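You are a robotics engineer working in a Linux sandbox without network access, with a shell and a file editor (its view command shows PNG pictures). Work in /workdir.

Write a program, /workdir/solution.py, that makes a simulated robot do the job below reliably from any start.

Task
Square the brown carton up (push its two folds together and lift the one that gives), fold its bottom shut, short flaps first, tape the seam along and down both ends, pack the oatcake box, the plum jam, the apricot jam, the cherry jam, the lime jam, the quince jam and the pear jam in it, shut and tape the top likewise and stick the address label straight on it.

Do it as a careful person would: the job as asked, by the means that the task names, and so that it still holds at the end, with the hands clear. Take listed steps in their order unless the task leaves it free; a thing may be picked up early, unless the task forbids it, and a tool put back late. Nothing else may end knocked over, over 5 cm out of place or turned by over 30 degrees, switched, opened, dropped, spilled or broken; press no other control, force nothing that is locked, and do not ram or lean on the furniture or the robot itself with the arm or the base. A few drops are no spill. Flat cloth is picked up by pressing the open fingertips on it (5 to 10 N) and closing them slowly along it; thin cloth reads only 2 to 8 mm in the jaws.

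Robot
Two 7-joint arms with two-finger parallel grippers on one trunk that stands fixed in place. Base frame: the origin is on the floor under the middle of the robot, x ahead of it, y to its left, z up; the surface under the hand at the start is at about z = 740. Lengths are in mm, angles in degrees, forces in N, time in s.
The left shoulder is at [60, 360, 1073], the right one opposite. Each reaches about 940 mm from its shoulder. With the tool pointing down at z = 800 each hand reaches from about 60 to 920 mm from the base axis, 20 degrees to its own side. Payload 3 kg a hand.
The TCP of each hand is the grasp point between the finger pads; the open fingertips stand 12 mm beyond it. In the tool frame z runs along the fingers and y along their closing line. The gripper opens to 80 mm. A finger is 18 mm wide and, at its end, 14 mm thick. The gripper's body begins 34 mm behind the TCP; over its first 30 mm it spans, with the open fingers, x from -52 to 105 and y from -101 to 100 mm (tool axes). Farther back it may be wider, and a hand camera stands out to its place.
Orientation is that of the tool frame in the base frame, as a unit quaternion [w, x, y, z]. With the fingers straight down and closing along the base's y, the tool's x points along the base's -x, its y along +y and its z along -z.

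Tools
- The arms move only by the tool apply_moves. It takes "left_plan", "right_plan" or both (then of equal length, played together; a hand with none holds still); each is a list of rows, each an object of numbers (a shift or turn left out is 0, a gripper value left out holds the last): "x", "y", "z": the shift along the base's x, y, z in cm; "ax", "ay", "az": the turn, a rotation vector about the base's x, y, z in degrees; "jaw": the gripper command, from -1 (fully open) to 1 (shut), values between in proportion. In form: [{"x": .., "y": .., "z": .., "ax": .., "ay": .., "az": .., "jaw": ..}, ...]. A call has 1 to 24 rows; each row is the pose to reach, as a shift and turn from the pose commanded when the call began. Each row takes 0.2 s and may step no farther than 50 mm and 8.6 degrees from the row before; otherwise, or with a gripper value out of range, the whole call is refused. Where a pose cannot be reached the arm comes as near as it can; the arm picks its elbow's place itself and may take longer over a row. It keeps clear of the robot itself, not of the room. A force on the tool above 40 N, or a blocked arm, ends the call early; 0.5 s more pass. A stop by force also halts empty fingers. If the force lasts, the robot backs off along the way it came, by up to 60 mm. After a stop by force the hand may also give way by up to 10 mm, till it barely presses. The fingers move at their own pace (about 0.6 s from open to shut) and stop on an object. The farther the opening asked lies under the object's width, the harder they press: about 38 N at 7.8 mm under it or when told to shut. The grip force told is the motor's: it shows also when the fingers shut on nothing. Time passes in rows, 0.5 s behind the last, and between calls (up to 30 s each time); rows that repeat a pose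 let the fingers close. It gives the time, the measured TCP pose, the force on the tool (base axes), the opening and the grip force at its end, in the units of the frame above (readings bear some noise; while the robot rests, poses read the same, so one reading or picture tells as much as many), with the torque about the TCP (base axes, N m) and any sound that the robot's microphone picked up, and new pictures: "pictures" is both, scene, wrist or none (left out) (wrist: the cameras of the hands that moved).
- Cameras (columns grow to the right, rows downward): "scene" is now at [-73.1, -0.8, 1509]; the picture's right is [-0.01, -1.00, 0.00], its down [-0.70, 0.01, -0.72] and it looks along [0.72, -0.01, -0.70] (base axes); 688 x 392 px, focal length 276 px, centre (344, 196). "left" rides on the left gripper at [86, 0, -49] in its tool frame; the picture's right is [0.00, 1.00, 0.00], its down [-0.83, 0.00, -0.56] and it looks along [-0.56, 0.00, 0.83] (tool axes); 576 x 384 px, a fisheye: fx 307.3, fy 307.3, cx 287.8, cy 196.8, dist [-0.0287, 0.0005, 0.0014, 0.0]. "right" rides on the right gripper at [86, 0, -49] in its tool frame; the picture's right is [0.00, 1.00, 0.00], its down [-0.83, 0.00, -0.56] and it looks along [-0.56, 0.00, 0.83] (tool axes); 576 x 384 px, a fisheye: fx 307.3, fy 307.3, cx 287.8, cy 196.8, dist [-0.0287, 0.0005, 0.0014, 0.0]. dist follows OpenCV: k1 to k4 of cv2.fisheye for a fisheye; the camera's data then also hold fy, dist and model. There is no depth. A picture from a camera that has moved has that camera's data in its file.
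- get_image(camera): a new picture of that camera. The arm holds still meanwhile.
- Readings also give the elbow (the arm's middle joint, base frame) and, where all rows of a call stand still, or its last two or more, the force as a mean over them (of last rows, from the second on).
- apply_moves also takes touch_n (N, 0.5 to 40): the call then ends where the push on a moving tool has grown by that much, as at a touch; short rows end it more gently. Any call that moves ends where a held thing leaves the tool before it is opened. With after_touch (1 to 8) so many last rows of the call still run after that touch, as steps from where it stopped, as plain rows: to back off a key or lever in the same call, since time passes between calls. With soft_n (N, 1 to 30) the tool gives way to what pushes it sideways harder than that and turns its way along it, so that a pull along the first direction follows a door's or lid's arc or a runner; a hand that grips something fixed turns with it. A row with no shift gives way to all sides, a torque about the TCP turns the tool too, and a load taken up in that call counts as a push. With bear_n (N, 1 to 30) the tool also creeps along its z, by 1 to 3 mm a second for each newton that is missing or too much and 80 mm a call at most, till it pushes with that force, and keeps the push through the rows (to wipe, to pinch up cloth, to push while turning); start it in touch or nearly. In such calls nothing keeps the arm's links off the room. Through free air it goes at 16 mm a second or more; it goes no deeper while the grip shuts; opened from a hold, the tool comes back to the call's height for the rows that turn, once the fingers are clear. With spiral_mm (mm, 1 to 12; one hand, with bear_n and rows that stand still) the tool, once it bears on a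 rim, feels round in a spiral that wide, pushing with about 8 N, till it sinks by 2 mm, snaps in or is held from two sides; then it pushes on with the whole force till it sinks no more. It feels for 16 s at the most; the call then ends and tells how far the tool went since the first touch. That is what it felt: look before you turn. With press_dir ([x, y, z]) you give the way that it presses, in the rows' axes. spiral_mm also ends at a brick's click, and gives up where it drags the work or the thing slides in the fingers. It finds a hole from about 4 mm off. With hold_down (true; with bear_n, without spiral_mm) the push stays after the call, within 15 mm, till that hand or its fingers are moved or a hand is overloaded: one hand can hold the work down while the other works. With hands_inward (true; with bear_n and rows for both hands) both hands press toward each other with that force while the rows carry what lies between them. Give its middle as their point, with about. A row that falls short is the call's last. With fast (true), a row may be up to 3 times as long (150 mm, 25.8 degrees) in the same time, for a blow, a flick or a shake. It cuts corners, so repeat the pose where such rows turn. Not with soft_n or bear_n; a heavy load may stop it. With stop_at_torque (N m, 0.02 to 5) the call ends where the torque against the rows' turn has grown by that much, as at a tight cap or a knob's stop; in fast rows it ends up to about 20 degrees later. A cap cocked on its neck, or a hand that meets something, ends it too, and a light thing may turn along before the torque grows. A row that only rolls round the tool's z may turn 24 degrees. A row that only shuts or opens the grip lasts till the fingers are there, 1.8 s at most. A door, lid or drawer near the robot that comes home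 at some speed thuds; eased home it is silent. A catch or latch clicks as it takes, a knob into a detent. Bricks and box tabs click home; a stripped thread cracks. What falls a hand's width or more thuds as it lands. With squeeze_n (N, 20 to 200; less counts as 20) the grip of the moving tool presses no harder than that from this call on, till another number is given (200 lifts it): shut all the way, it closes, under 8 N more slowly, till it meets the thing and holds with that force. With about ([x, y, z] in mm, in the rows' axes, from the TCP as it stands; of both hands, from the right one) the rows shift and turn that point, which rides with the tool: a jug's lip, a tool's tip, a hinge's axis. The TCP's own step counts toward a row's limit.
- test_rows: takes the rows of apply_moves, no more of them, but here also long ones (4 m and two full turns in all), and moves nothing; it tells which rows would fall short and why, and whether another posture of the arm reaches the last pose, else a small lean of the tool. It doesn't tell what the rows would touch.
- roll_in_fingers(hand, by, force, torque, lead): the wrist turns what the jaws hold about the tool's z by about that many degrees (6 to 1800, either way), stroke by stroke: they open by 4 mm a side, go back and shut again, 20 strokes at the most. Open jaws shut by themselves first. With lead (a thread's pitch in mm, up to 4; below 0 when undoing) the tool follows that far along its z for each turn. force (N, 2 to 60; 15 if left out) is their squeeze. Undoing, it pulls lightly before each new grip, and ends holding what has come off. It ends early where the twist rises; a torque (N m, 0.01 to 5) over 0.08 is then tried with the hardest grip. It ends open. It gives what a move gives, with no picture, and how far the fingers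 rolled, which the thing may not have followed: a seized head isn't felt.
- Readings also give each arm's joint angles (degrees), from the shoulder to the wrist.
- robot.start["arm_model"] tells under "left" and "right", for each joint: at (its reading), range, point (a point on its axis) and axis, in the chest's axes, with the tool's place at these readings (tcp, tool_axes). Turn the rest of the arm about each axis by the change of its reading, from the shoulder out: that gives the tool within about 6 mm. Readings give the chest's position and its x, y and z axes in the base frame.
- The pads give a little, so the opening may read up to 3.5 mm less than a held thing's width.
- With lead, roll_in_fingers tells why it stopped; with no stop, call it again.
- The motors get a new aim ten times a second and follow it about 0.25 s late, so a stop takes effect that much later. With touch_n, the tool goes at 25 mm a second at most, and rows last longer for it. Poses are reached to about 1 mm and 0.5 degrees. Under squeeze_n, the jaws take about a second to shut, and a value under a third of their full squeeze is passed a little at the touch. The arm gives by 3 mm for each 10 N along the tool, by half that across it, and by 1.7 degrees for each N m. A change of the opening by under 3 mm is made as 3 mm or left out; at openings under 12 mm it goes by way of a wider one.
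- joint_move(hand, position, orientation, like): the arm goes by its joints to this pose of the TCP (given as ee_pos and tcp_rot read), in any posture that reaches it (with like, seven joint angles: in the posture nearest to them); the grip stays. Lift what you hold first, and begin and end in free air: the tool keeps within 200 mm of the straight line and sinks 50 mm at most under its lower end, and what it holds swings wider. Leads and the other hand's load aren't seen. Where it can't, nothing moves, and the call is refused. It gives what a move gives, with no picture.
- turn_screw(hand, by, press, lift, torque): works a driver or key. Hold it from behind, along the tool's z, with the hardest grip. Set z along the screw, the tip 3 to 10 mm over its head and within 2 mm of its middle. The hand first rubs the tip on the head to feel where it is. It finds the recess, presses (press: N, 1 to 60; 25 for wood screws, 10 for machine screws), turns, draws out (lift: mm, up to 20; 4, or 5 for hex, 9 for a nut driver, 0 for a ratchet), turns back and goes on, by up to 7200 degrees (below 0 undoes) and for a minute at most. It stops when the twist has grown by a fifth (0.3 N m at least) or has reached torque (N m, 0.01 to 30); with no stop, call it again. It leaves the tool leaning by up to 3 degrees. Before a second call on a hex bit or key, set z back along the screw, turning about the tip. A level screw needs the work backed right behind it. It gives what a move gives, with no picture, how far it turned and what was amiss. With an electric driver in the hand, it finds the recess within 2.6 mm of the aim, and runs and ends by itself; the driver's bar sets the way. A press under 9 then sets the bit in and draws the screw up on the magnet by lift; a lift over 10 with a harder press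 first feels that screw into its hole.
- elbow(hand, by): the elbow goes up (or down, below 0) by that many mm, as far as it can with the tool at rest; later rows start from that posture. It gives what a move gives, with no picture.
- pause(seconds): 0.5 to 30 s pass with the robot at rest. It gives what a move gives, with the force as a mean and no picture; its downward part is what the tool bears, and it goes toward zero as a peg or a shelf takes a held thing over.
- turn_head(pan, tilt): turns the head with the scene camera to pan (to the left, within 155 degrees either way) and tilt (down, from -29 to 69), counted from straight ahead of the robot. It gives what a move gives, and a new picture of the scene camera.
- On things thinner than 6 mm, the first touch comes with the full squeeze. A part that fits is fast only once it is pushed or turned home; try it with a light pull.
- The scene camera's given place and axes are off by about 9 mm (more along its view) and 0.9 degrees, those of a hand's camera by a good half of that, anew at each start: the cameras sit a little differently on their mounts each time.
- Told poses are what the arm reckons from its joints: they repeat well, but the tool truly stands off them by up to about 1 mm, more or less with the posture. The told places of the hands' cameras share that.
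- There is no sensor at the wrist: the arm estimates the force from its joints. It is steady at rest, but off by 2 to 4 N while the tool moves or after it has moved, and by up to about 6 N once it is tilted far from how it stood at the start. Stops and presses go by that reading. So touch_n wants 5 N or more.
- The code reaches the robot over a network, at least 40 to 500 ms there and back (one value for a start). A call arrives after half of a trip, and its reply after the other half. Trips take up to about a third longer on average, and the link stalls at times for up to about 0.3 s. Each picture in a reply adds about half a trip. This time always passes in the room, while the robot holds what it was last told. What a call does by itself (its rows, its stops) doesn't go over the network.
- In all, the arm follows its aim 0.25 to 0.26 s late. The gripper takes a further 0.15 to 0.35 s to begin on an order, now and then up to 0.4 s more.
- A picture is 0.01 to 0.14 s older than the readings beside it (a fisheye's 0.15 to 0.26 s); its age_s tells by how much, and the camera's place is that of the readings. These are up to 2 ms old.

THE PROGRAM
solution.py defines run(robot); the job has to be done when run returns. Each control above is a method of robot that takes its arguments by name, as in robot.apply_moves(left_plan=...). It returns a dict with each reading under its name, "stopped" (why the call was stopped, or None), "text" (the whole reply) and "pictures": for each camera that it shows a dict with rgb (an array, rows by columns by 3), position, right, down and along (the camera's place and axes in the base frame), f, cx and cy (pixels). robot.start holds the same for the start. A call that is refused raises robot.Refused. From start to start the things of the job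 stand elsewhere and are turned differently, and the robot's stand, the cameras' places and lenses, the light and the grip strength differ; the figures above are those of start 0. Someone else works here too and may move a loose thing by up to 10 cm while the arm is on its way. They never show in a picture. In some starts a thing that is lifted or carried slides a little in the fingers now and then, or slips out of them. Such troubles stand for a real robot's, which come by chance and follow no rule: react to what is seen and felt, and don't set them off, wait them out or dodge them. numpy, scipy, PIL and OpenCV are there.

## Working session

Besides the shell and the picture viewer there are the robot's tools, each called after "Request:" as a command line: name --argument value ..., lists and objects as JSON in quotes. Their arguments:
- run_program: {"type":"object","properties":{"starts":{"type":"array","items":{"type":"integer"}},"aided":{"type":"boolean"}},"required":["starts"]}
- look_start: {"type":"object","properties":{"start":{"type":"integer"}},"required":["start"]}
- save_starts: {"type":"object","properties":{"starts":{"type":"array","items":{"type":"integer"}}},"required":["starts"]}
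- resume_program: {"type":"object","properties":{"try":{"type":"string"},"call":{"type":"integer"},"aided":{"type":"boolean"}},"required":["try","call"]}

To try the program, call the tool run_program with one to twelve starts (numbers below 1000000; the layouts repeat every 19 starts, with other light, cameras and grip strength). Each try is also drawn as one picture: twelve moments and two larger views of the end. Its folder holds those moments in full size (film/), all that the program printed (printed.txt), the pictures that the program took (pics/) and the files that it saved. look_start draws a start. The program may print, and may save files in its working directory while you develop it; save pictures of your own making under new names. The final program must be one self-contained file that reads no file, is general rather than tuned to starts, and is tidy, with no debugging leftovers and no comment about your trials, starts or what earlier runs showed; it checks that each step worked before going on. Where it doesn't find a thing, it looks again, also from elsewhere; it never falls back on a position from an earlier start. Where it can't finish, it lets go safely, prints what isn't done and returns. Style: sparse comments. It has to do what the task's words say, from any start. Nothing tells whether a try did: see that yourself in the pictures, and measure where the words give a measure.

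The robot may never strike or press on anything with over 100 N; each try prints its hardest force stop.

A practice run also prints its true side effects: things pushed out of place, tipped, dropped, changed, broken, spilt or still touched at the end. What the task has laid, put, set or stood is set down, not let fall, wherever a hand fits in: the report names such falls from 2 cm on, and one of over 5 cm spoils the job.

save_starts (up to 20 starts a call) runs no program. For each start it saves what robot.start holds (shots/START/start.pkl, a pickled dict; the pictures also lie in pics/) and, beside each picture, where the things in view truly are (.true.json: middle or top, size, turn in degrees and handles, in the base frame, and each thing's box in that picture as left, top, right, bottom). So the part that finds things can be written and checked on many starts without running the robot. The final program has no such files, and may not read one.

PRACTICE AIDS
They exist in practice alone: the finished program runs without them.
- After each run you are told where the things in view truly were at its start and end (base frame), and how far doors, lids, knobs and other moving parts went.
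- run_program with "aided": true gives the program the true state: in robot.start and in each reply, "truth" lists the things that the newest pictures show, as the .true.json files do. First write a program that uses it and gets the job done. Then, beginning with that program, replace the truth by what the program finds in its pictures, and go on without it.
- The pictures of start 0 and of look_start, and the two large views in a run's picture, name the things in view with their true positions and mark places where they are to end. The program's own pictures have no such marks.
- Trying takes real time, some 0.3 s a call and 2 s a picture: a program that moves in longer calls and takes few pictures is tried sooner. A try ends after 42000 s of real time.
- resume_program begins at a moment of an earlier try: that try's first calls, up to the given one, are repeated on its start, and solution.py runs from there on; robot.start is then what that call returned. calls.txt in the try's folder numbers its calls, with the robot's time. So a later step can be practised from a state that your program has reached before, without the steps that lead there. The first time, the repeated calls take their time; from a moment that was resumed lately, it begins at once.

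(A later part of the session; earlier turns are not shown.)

```bash
cd /workdir; for r in 053 054 057 058 059; do echo "### $r"; sed -n '/^def run/,$p' runs/${r}_start0/solution.py | head -30; cut -c1-210 runs/${r}_start0/printed.txt | head -42; done
```

```text
### 053
def run(robot):
    b=Bot(robot)
    putgun(b,(745,-404,769),10); b.tr('gun')
    b.by(L,(0,40,80))
    flip(b,(646,-19),(644,-9))
down t 363.7 | l [671.9 207.9 995.7] F[ 1.3  2.1 -3.1] w80.0 | r [ 794.  -395.7  768.7] F[ 0.1 -1.5 -4.5] w22.1
   T: blue tape gun [834, -370, 769] y10 t0
around t 387.6 | l [646.4 133.8 866.1] F[ 3.2  1.2 -3.2] w72.0 | r [ 646.  -172.5  866.6] F[ 0.4 -0.5 -1.1] w72.0
near t 388.9 | l [646.1 119.9 866.5] F[ 2.7 -0.2 -4.7] w72.0 | r [ 646.1 -159.2  866.3] F[ 0.2 -0.4 -0.7] w72.0
grip t 390.8 | l [647.1 116.8 866.5] F[-2.  15.2 -3.5] w72.3 | r [ 649.3 -158.2  866.3] F[  2.8 -14.3   0.2] w72.6
up t 392.5 | l [647.2 117.1 921.1] F[-1.4 16.3 -4. ] w72.3 | r [ 649.1 -158.1  921.8] F[  3.6 -12.7  -2.6] w72.6
90 t 396.5 | l [648.6 115.9 919.4] F[ 2.4 15.1 -1. ] w72.3 | r [ 647.6 -156.2  916.8] F[  0.8 -16.2  -5.7] w72.6
   T: C [662, -19, 1004] y-90 t179 lbf=89.9 ltf=0.0 lw=90.0 rbf=89.9 rtf=-0.1 rw=89.9
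  note: heard: thud
180 t 401.1 | l [644.8 118.2 923.7] F[ 3.5  1.4 -2. ] w72.0 | r [ 644.1 -137.6  924.3] F[ 1.4 -0.8  0. ] w72.0
   T: C [727, -11, 792] y-90 t90 fbf=90.2 ftf=0.2 ktf=1.0 kw=90.0 ltf=4.5 lw=90.0 rtf=6.7
down t 405.0 | l [645.8 128.3 807.4] F[ 3.3 15.7 -2.3] w72.0 | r [ 646.  -147.7  808.6] F[  0.  -13.9  -0.4] w72.0
off t 408.5 | l [ 644.4  205.8 1006.6] F[ 2.6  0.7 -2.9] w72.0 | r [ 643.8 -223.7 1007.7] F[-0.1  0.5 -2.2] w72.0
     [640. -10.] [('rtf', 1.1), ('ltf', 1.1), ('lw', 90.0), ('ftf', 0.2), ('ktf', 1.0), ('kw', 90.0)] [-90.0]
### 054
def run(robot):
    b=Bot(robot)
    def G(c,a,half,t):
        g=flipgrip(A(*c),a,half,t); return {L:(g[0],g[1]),R_:(g[2],g[3])}
    def run(P,**kw): b.path({h:[p[h] for p in P] for h in S},**kw)
    x,y=646,-19
    def rep(a):
        b.pic('scene'); T={t['name']:t for t in b.truth}
        t=T.get('brown carton'); w=[T[k]['centre'] for k in ('brown carton left wall','brown carton right wall') if k in T]
        print(a,'F',b.force(L),b.force(R_),t and (t['centre'],t['tilt']),[Ry(-a)@(A(*v)-(b.meas(L)[0]+b.meas(R_)[0])/2) for v in w],b.notes())
    run([G((x,y,864),0,115,-12)],step=3,hold=2); rep(0)
    run([G((x,y,920),0,115,-12)],step=12); rep(0)
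    for a,t in ((20,-6),(40,-.01),(60,-.01),(90,-.01),(120,.01),(140,.01),(160,8),(180,18)):
        run([G((x,y,920),a,115,t)],astep=6); rep(a)
0 F [-1.3 14.5 -3.2] [  3.  -14.1  -0.1] ([561.0, -18.0, 876.0], 90) [array([  3. , 121.9,   9.5])] 
0 F [-1.2 16.4 -4.2] [  3.8 -13.9  -3. ] ([561.0, -18.0, 932.0], 90) [array([  2. , 122. ,   9.8])] 
20 F [-0.5 16.4 -2.4] [  4.4 -14.3  -3.1] ([571.0, -18.0, 960.0], 110) [array([  2. , 121.9,  11.4])] 
40 F [-0.3 15.6 -1.9] [  2.8 -14.6  -3.6] ([590.0, -19.0, 984.0], 130) [array([  2.4, 122.3,  12.9])] 
60 F [-0.4 16.1 -0.7] [  3.2 -15.6  -6.3] ([616.0, -18.0, 1000.0], 150) [array([  2.5, 121.7,  13.3])] 
90 F [ 2.8 15.8  0.2] [  0.4 -15.6  -4.9] ([661.0, -18.0, 1005.0], 179) [array([  2.3, 122.5,  13.8]), array([  -0.7, -121.5,   11.8])] 
120 F [ 3.  15.2 -2.8] [  0.6 -14.5  -4.9] ([703.0, -18.0, 987.0], 150) [array([  2. , 122.1,  13.9]), array([  -0.6, -121.9,   12.4])] 
140 F [ 5.2 16.2 -1.8] [ -1.4 -13.7  -4.1] ([723.0, -18.0, 964.0], 130) [array([  1.1, 122.1,  13.7]), array([  -1. , -121.9,   12.8])] 
160 F [ 6.5 16.6 -3.5] [ -1.7 -14.9  -2.6] ([734.0, -18.0, 936.0], 110) [array([  1.7, 121.7,  15. ]), array([  -1.4, -121.3,   15.1])] 
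180 F [ 2.3  0.8 -1.6] [ 0.9  0.8 -0.9] ([740.0, -19.0, 792.0], 90) [array([ -6.6, 121.9, 132.5])] 
### 057
def run(robot):
    b=Bot(robot); c=seam(b)
    spread(b,c,841)
    pack(b)
short t 422.9 | l [641.  180.3 827.8] F[-0.4  0.7  2.9] w60.5 | r [ 640.7 -199.9  829.1] F[ 0.  -0.2  4.2] w60.2
     [640. -10.] [('rtf', -112.0), ('ltf', -112.5), ('lw', 90.0), ('rw', 90.0), ('lbf', 89.9), ('rbf', 89.9)] [-90.0]
rest t 425.8 | l [639.8 151.7 988.5] F[ 0.2  1.9 -1.4] w60.5 | r [ 640.4 -171.2  989.5] F[-1.6 -0.2  0.5] w60.2
     [640. -10.] [('ltf', -58.3), ('rtf', -58.3), ('lw', 90.0), ('rw', 90.0), ('ftf', 0.2), ('ktf', 1.0)] [-90.0]
long t 432.4 | l [742.7  -7.6 908.6] F[-4.7  0.4  0.8] w29.4 | r [538.2 -14.2 910.8] F[5.5 0.5 0.8] w29.1
     [640. -11.] [('ftf', -41.7), ('ktf', -40.1), ('kw', 90.0), ('fbf', 90.1), ('kbf', 90.1), ('ltf', -58.2)] [-94.0]
rest t 436.4 | l [ 696.2  221.7 1063. ] F[ 2.4  0.7 -1.4] w30.4 | r [ 584.5 -242.  1063.8] F[-0.2  0.8 -2.4] w30.1
     [640. -10.] [('rtf', -58.2), ('ltf', -58.2), ('rw', 90.0), ('lw', 90.0), ('ktf', -17.7), ('ftf', -18.5)] [-94.0]
w 39.0 F [ 0.9  1.2 -1.7] [ 0.5  1.9 -2. ] [ 16.  51.  19.  85. -21.  48.  43.]
oat t 462.7 | l [ 668.3  190.  1030.1] F[0.9 0.8 0.6] w46.1 | r [ 584.5 -241.6 1063.6] F[ 0.2 -0.2 -0.5] w30.1
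     [640. -10.] [('ltf', -58.2), ('rtf', -58.2), ('lw', 90.0), ('ftf', -18.5), ('ktf', -17.7), ('rw', 90.0)] [-94.0]
w 48.3 F [-0.3  1.9 -0.2] [-0.6  1.9  1.9] [ 16.  46.  13.  93. -37.  42.  51.]
w 49.3 F [ 1.6  0.6 -0.9] [ 1.3  0.5 -0.4] [   9.   42.   25.   99.  -21.   60. -135.]
w 48.6 F [-1.   2.  -1.5] [-0.3  1.9 -1.1] [ 17.  46.  14.  88. -15.  63.  38.]
w 49.0 F [-3.3 -1.5  1.1] [-1.7 -1.8 -1. ] [  5.  46.  25.  95. -48.  44.  56.]
w 49.0 F [ 1.2 -0.1 -1.5] [ 2.4 -0.3  2.6] [  -6.   46.   40.  101.  -35.   63. -129.]
w 48.0 F [ 0.2 -1.   0.5] [-0.6 -0.2  0.2] [  6.  48.  26.  89. -25.  65.  42.]
done t 635.2 | l [ 634.9  257.7 1029.5] F[ 0.   1.4 -1.4] w55.7 | r [ 638.2 -277.8 1029.8] F[-1.3  0.4  0.1] w55.0
     [638. -12.] [('rtf', -58.0), ('ltf', -58.3), ('rw', 90.0), ('lw', 90.0), ('ftf', -18.7), ('ktf', -17.8)] [-91.0]
### 058
def run(robot):
    b=Bot(robot); b.by(L,(0,150,0))
    shut4(b,841,-58); tape(b,847)
105 t 649.8 | l [648.2 117.  841.1] F[ 3.1 -2.6  4.3] w80.0 | r [ 648.9 -140.9  840.1] F[1.4 2.3 5.7] w80.0
     [638. -12.] [('rw', 90.0), ('lw', 90.0), ('ltf', 95.1), ('rtf', 97.1), ('rbf', 89.7), ('lbf', 89.7)] [-91.0]
rest t 652.5 | l [647.8 167.4 980.1] F[ 1.7  1.1 -0.5] w79.7 | r [ 648.9 -190.9  980.5] F[ 0.  -0.9 -0.9] w80.0
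     [638. -12.] [('ltf', 40.7), ('rtf', 43.2), ('rw', 90.0), ('lw', 90.0), ('ftf', -18.7), ('ktf', -17.8)] [-91.0]
short t 663.4 | l [560.1  90.7 859.2] F[ 1.1 -1.1  4.8] w79.4 | r [ 716.1 -113.3  859.8] F[1.6 2.1 8.5] w79.7
     [638. -12.] [('rtf', 100.8), ('ltf', 100.9), ('ftf', -18.7), ('ktf', -17.8), ('lw', 90.0), ('rw', 90.0)] [-91.0]
pinch t 676.4 | l [596.1  91.6 864.9] F[-8.4  3.6 20.8] w23.0 | r [ 681.5 -114.1  865.8] F[ 7.   0.6 20.2] w22.7
     [638. -12.] [('ltf', 92.8), ('rtf', 92.1), ('lw', 90.0), ('rw', 90.0), ('ftf', 52.9), ('ktf', 54.3)] [-91.0]
back t 679.4 | l [589.   91.2 875.7] F[ 1.8 -0.1 10.8] w50.2 | r [ 689.  -114.4  876.4] F[ 0.3 -0.2 16.4] w49.6
     [639. -12.] [('ltf', 92.0), ('rtf', 91.3), ('lw', 90.0), ('rw', 90.0), ('ftf', 26.0), ('ktf', 26.7)] [-92.0]
  off right [-1.1 -0.8 -7.5] 0.5 [-31.7  48.5  47.5 109.3  78.5  40.2 -11.9]
up t 681.1 | l [588.3  91.9 891.1] F[ 1.9 -0.4 -4.2] w51.5 | r [ 687.9 -115.2  890.9] F[ 1.1  0.2 -2.2] w51.5
     [639. -12.] [('rtf', 84.3), ('ltf', 84.4), ('ftf', 25.1), ('ktf', 25.7), ('rw', 90.0), ('lw', 90.0)] [-92.0]
out t 684.3 | l [588.5 182.7 981.4] F[ 3.8  0.8 -3. ] w51.5 | r [ 687.9 -205.5  980.6] F[ 0.9  0.5 -1.5] w51.5
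     [639. -12.] [('rtf', 84.3), ('ltf', 84.4), ('rw', 90.0), ('lw', 90.0), ('ftf', 25.1), ('ktf', 25.7)] [-92.0]
  off left [-0.7  0.9 -6.4] 1.2 [ -9.8  15.4  15.7 115.8  50.2  65.1 -18. ]
90 t 701.6 | l [700.3  -7.4 864.3] F[5.6 1.6 2.6] w55.0 | r [578.3 -15.6 862.6] F[-5.5 -1.5  4. ] w55.0
   T: C [725, -14, 792] y-92 t90 ftf=85.7 kbf=90.0 ktf=87.2 kw=90.1 ltf=89.6 rtf=89.6
free t 706.4 | l [728.9  11.8 941.5] F[ 1.3  2.  -1. ] w55.7 | r [ 549.4 -185.1 1002.6] F[-1.2  0.  -1.2] w55.4
     [639. -12.] [('ftf', 44.2), ('ltf', 86.8), ('ktf', 44.4), ('rtf', 86.8), ('lw', 89.9), ('fbf', 90.0)] [-92.0]
held t 712.7 | l [639.6  56.1 861.6] F[ 2.5 -0.1  7.2] w39.0 | r [ 549.  -185.7 1002.1] F[-1.1 -0.4 -0.6] w55.4
     [639. -12.] [('ltf', 89.6), ('ktf', 88.5), ('ftf', 88.0), ('lw', 89.9), ('lbf', 89.7), ('kw', 90.1)] [-92.0]
grip t 721.6 | l [639.5  56.1 860.7] F[ 2.7 -0.3  5.6] w39.7 | r [ 794.5 -395.5  769. ] F[-0.1 -0.6  0.3] w22.1
lifted t 725.6 | l [639.5  56.1 860.7] F[ 2.1 -0.2  5.7] w39.7 | r [ 734.2 -394.9  969. ] F[-1.1 -0.7 -3.9] w22.1
ready roller [ 639.4 -171.5  917.6] F [-1.  -2.2 -4.2] w 22.1 L [ 2.4 -0.8  5.2] [  51.   -5.  -34.  139. -156.   48.  -14.]
near roller [ 640.  -154.9  791.2] F [-1.  -2.9 -3.6] w 22.1 L [ 2.6 -0.5  5. ] [  58.   17.  -37.  140. -155.   62.    6.]
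  note: heard: rip
wall roller [ 640.  -149.9  790. ] F [-1.7 -6.4 -4.1] w 22.1 L [ 2.3 -0.3  5.1] [  58.   17.  -36.  139. -154.   62.    4.]
  note: heard: snap, rip
round roller [ 639.9 -123.7  859.3] F [-1.5 -3.1 -2.2] w 22.1 L [ 3.4 -0.9  3.7] [  59.    6.  -36.  138. -152.   56.   -5.]
  note: heard: rip, rip
-10 roller [640.5 -20.3 859. ] F [-2.2 -3.2  2.9] w 22.1 L [ 3.6 -0.9  3.5] [  65.   14.  -32.  129. -138.   55.  -10.]
  note: heard: rip, rip
  note: heard: rip, rip
  note: heard: rip
118 roller [638.9 105.  856.6] F [-1.2 -3.4 -0.9] w 22.1 L [ 0.7  1.  -0.8] [  68.   58.  -20.   69.  -98.   55. -112.]
held roller [639.  105.3 856.6] F [-2.  -3.  -0.4] w 22.1 L [-1.4  3.9  7.4] [  68.   59.  -20.   69.  -98.   55. -113.]
  note: heard: rip
round roller [637.5 123.3 838.3] F [-1.2  5.7 -2.6] w 22.1 L [-0.5  1.8  7. ] [  68.   63.  -19.   64.  -97.   55. -113.]
  note: heard: rip, snap, rip
down roller [637.3 123.4 787.2] F [-0.5  3.9 -3.2] w 22.1 L [-0.6  1.7  6.9] [  67.   69.  -19.   59.  -96.   56. -111.]
  note: heard: rip, snap
### 059
def run(robot):
    b=Bot(robot); c=A(638,-12); top=845
    G=lambda y,z,r:gun((c[0],c[1]+y,top+z),r)
    print(b.q(R_),b.last['right_elbow'])
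    b.go(R_,*G(-60,120,-10)); print(b.q(R_),b.last['right_elbow'])
    putgun(b,(745,-404,769),10); b.tr('gun'); print(b.q(R_),b.last['right_elbow'])
    fly(b,{L:campose((640,290,900),(640,110,800),(0,0,1)),R_:campose((640,-310,900),(640,-134,800),(0,0,1))},jaw={L:-1,R_:-1}); b.pic('left'); b.pic('right')
    b.by(L,(0,30,100)); b.by(R_,(0,-30,100))
    fly(b,{L:campose((660,295,880),(820,295,815),(0,0,1))}); b.pic('left')
    b.by(L,(0,0,60)); fly(b,{L:campose((770,430,850),(820,295,810),(0,0,1))}); b.pic('left'); print([t for t in b.truth if 'label' in t['name']])
[ 69.4  38.1 -22.   81.8 -99.7  50.7 -84.1] [178.9, -132.0, 1274.0]
[  63.7    0.5  -31.   126.6 -132.9   47.8  -45.7] [131.1, -313.0, 1388.0]
down t 809.1 | l [ 600.3  429.1 1166.9] F[ 1.5  1.5 -1.1] w80.0 | r [ 793.8 -396.1  769.1] F[ 0.4 -0.1 -3.1] w22.1
   T: blue tape gun [834, -371, 769] y10 t0
[-11.3  24.2   9.2 101.1  -4.5  54.9 -10.4] [262.9, -387.0, 1327.9]
[{'name': 'address label', 'centre': [845.0, 295.0, 815.0], 'size': [76.0, 114.0, 0.0], 'yaw': -90.0, 'tilt': 0, 'foot_top_z': [814.0, 816.0]}, {'name': 'label feeder', 'centre': [871.0, 295.0, 777.0], 'size': 
```

```bash
cd /workdir; for r in 044 052 055 056; do echo "### $r"; sed -n '/^def run/,$p' runs/${r}_start0/solution.py | head -30; cut -c1-190 runs/${r}_start0/printed.txt | head -32; done; tail -12 runs/058_start0/printed.txt | cut -c1-200
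```

```text
### 044
def run(robot):
    b=Bot(robot); c=seam(b); print(c)
    b.path({h:[(b.cmd[h][0]+A(s*8,0,22),b.cmd[h][1]),(b.cmd[h][0]+A(s*28,0,50),b.cmd[h][1]),(b.cmd[h][0]+A(s*30,s*20,80),b.cmd[h][1])] for h,s in S.items()},step=10)
    b.by(R_,(0,-150,60)); state(b,'free'); c=seam(b)
    hold(b,c,927,70); state(b,'held')
    fetch(b,(745,-404,769),10)
    b.go(R_,A(640,-300,1150)); print(b.q(R_))
    b.jm(R_,*gun((c[0],c[1]-160,1000),5),like=(90,16,-67,125,-145,42,0)); b.show('ready'); print(b.q(R_),b.notes())
    b.go(R_,*gun((c[0],c[1]-160,874),8)); b.show('low'); print(b.q(R_))
    b.pic('right'); state(b,'ready'); print([t for t in b.truth if 'gun' in t['name']])
[646.  -8.]
free t 236.4 | l [ 735.1   15.3 1023.7] F[ 2.   1.7 -1.1] w56.3 | r [ 555.6 -183.5 1084.1] F[ 0.5 -0.1 -0.8] w56.0
     [646.  -8.] [('kbf', 45.3), ('lbf', 86.9), ('kw', 90.1), ('fbf', 45.3), ('rbf', 86.9), ('lw', 89.9)] [-90.0]
held t 242.8 | l [646.1  59.8 943.3] F[ 1.7  2.2 12.6] w39.7 | r [ 555.4 -183.1 1084. ] F[ 0.8 -0.4 -1.1] w56.0
     [646.  -8.] [('lbf', 89.9), ('fbf', 90.2), ('kbf', 90.2), ('lw', 89.9), ('kw', 90.1), ('rbf', 89.9)] [-90.0]
grip t 251.4 | l [646.3  59.7 943.2] F[ 1.3  2.4 12.7] w39.7 | r [ 795.  -395.3  767.6] F[-0.5 -0.1  0. ] w22.1
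lifted t 255.3 | l [646.4  59.7 943.2] F[ 2.1  2.2 11.9] w39.7 | r [ 735.5 -395.6  967.8] F[-0.9 -0.8 -4.3] w22.1
[  4.8   4.    1.1 102.1   0.1  74.   -4. ]
ready t 263.1 | l [646.5  59.7 943.2] F[ 1.5  0.3 12.5] w39.7 | r [ 645.5 -214.2 1179.4] F[-0.7 -2.  -4.4] w22.1
[  60.6  -13.9  -42.6  133.9 -150.4   40.6  -28.1] 
low t 264.7 | l [646.5  59.7 943.2] F[ 1.6 -0.1 12.1] w39.7 | r [ 646.  -225.4 1050.9] F[-1.4 -2.1 -3.9] w22.1
[  60.3    2.8  -43.5  139.6 -159.2   53.1   -2.9]
ready t 264.7 | l [646.5  59.7 943.2] F[ 1.6 -0.1 12.1] w39.7 | r [ 646.  -225.4 1050.9] F[-1.4 -2.1 -3.9] w22.1
     [646.  -8.] [('lbf', 90.0), ('fbf', 90.3), ('kbf', 90.3), ('lw', 89.9), ('kw', 90.1)] [-90.0]
[{'name': 'blue tape gun', 'centre': [644.0, -236.0, 1005.0], 'size': [307.0, 125.0, 58.0], 'yaw': 90.0, 'tilt': 90, 'foot_top_z': [845.0, 1166.0], 'handles': [[644.0, -231.0, 1100.0]]}]
### 052
def run(robot):
    b=Bot(robot); c=A(646,-8); top=929
    G=lambda y,z,r:gun((c[0],c[1]+y,top+z),r)
    for r in (-58,-50,-44,-38,-32):
        b.go(R_,*G(129,-57,r),astep=3,hold=2); rep(b,r)
    b.go(R_,*G(145,-57,-32),step=4,hold=2); rep(b,145)
    b.go(R_,*G(170,-57,-45),step=8,hold=2); rep(b,170,['scene'])
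    b.go(R_,*G(200,-57,-45),step=8,hold=2); rep(b,200,['scene'])
    b.by(L,(0,0,120)); b.go(L,A(640,0,1230)); b.go(L,A(600,430,1250))
    b.go(R_,*G(170,100,-30)); b.go(R_,*G(-250,100,0)); rep(b,'away')
    fly(b,{L:campose((700,300,1000),(646,116,900),(0,0,1))}); b.pic('left'); state(b,'')
-58 roller [646.9 121.8 870.9] F [-0.6  4.4 -4.8] T 0.7 w 22.1 L [-0.4 -2.   5. ] 
-50 roller [647.5 120.7 871.4] F [-1.8  2.3 -5.2] T 0.68 w 22.1 L [-0.4 -2.1  4.9] 
-44 roller [646.9 120.2 871.3] F [-0.8  3.3 -5.3] T 0.53 w 22.1 L [-0.5 -1.8  4.9] 
  note: heard: snap
-38 roller [647.2 121.1 872.4] F [-0.4  4.6 -4.7] T 0.81 w 22.1 L [-0.4 -2.3  4.9] heard: snap
-32 roller [646.9 119.6 874.1] F [-0.3  4.  -1.6] T 0.43 w 22.1 L [-0.9 -2.6  5. ] 
145 roller [647.6 130.9 872.8] F [-1.  -3.6 -4.6] T 0.18 w 22.1 L [-0.8 -1.2  5.1] 
170 roller [647.2 156.7 873.7] F [-2.  -2.1 -4.5] T 0.18 w 22.1 L [-0.6 -0.7  5.1] 
200 roller [647.2 186.8 872.7] F [-1.8 -2.7 -3.9] T 0.11 w 22.1 L [-0.5 -0.8  5.1] 
away roller [ 647.1 -263.3 1027.6] F [-0.5 -2.2 -4.7] T -0.08 w 22.1 L [ 1.4  2.2 -0.8] 
 t 352.8 | l [672.4 207.9 995.4] F[ 0.6  2.1 -4.4] w80.0 | r [ 647.2 -291.5 1211.4] F[-1.2 -2.5 -4. ] w22.1
     [646. -19.] [('lw', 89.9), ('lbf', 89.9), ('ltf', 0.0), ('kbf', 90.2), ('fbf', 90.2)] [-92.0]
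### 055
def run(robot):
    b=Bot(robot)
    def G(c,a,half,t):
        g=flipgrip(A(*c),a,half,t); return {L:(g[0],g[1]),R_:(g[2],g[3])}
    def run(P,**kw): b.path({h:[p[h] for p in P] for h in S},**kw)
    x,y=646,-19
    def rep(a,t):
        b.pic('scene'); T={t['name']:t for t in b.truth}
        w=[T[k]['centre'] for k in ('brown carton left wall',) if k in T]
        print(a,t,'F',b.force(L),b.force(R_),[Ry(-a)@(A(*v)-(b.meas(L)[0]+b.meas(R_)[0])/2) for v in w],b.q(L).round(),b.notes())
    for h,v in G((x,y,920),160,115,8).items(): b.cmd[h]=v
    for a,t in ((170,8),(180,8),(180,10),(180,12),(180,14),(180,16),(180,18),(180,20)):
        run([G((x,y,920),a,115,t)],astep=6); rep(a,t)
170 8 F [ 4.  16.1 -3. ] [ -0.4 -15.   -2. ] [array([  1.9, 121.7,  14.1])] [-24.  39.  34. 111.  77.  63.  27.] 
180 8 F [ 4.3 15.5 -3.3] [ -1.7 -14.8  -2.2] [array([  1. , 121.6,  15.6])] [-23.  40.  33. 110.  76.  64.  38.] 
180 10 F [ 4.5 15.9 -3. ] [ -1.3 -15.3  -2.2] [array([  2. , 122.3,  15.6])] [-23.  39.  32. 111.  75.  63.  38.] 
180 12 F [ 5.7 15.3 -3. ] [ -1.7 -14.8  -2.7] [array([  1.4, 122.5,  16. ])] [-22.  38.  32. 111.  75.  62.  39.] 
180 14 F [ 5.6 14.8 -3.7] [ -2.  -13.7  -2.7] [array([  2. , 122.2,  16.5])] [-22.  37.  32. 111.  74.  61.  40.] 
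180 16 F [ 5.1 14.7 -2.4] [ -1.9 -14.2  -1.5] [array([  0.9, 122.4,  16.8])] [-21.  36.  32. 112.  73.  59.  41.] 
180 18 F [ 3.1 -0.3 -2.9] [ 0.5 -0.9 -1.1] [array([  5.9, 121.5, 131.9])] [-20.  35.  32. 112.  72.  58.  42.] 
180 20 F [ 2.8  0.6 -2.3] [ 0.9 -0.4 -1.5] [array([  5.9, 121.2, 132.2])] [-19.  34.  31. 112.  71.  57.  44.] 
### 056
def run(robot):
    b=Bot(robot); c=seam(b)
    spread(b,c,841)
    pack(b)
short t 422.9 | l [640.5 180.3 828.6] F[1.2 0.  2.6] w60.2 | r [ 641.  -199.8  828.9] F[-1.5 -0.3  4.6] w59.8
     [640. -10.] [('ltf', -112.1), ('rtf', -112.2), ('rw', 90.0), ('lw', 90.0), ('rbf', 89.9), ('kw', 90.0), ('ftf', 0.2), ('ktf', 1.0)] [-90.0]
rest t 425.6 | l [639.9 151.1 988.9] F[ 0.5  1.8 -1.7] w60.5 | r [ 640.4 -171.1  989.3] F[-1.5 -0.1 -0.3] w60.2
     [641. -10.] [('ltf', -58.4), ('rtf', -58.3), ('lw', 90.0), ('rw', 90.0), ('ktf', 1.0), ('ftf', 0.2), ('rbf', 89.9)] [-90.0]
  note: stopped in row 6 (right hand): the force on the tool passed its limit at 50 N (the readings are from after the stop) (hand on the other arm); the commanded pose is now the measured o
STOP t 430.9 | l [680.5  -7.1 925.5] F[-0.2  1.1  1.4] w69.4 | r [605.2 -27.1 927.5] F[2.1 1.  1.4] w80.0
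   T: C [729, -21, 792] y-94 t90 ftf=-3.5 ktf=-2.9 kw=90.0 ltf=-58.2 lw=90.0 rtf=-58.2 rw=90.0
  note: heard: rip
118 roller [638.9 105.  856.6] F [-1.2 -3.4 -0.9] w 22.1 L [ 0.7  1.  -0.8] [  68.   58.  -20.   69.  -98.   55. -112.]
held roller [639.  105.3 856.6] F [-2.  -3.  -0.4] w 22.1 L [-1.4  3.9  7.4] [  68.   59.  -20.   69.  -98.   55. -113.]
  note: heard: rip
round roller [637.5 123.3 838.3] F [-1.2  5.7 -2.6] w 22.1 L [-0.5  1.8  7. ] [  68.   63.  -19.   64.  -97.   55. -113.]
  note: heard: rip, snap, rip
down roller [637.3 123.4 787.2] F [-0.5  3.9 -3.2] w 22.1 L [-0.6  1.7  6.9] [  67.   69.  -19.   59.  -96.   56. -111.]
  note: heard: rip, snap
cut roller [637.9 124.  790.3] F [ 0.2  5.7 -2. ] w 22.1 L [-0.3  1.6  6.9] [  70.   50.  -23.   84. -104.   54.  -72.]
  note: the right forearm leant on something, up to 28 N / stopped in row 13 (right hand): the arm was blocked (forearm on something outside); the commanded pose is now the measured one
STOP t 800.0 | l [ 600.8  429.1 1166.9] F[ 1.3  2.8 -1.8] w80.0 | r [ 638.4 -293.9 1129.7] F[-0.8 -2.2 -5.7] w22.1
   T: C [726, -15, 792] y-92 t90 ftf=90.0 ktf=90.0 rbf=89.7 rtf=89.7 rw=89.9
```

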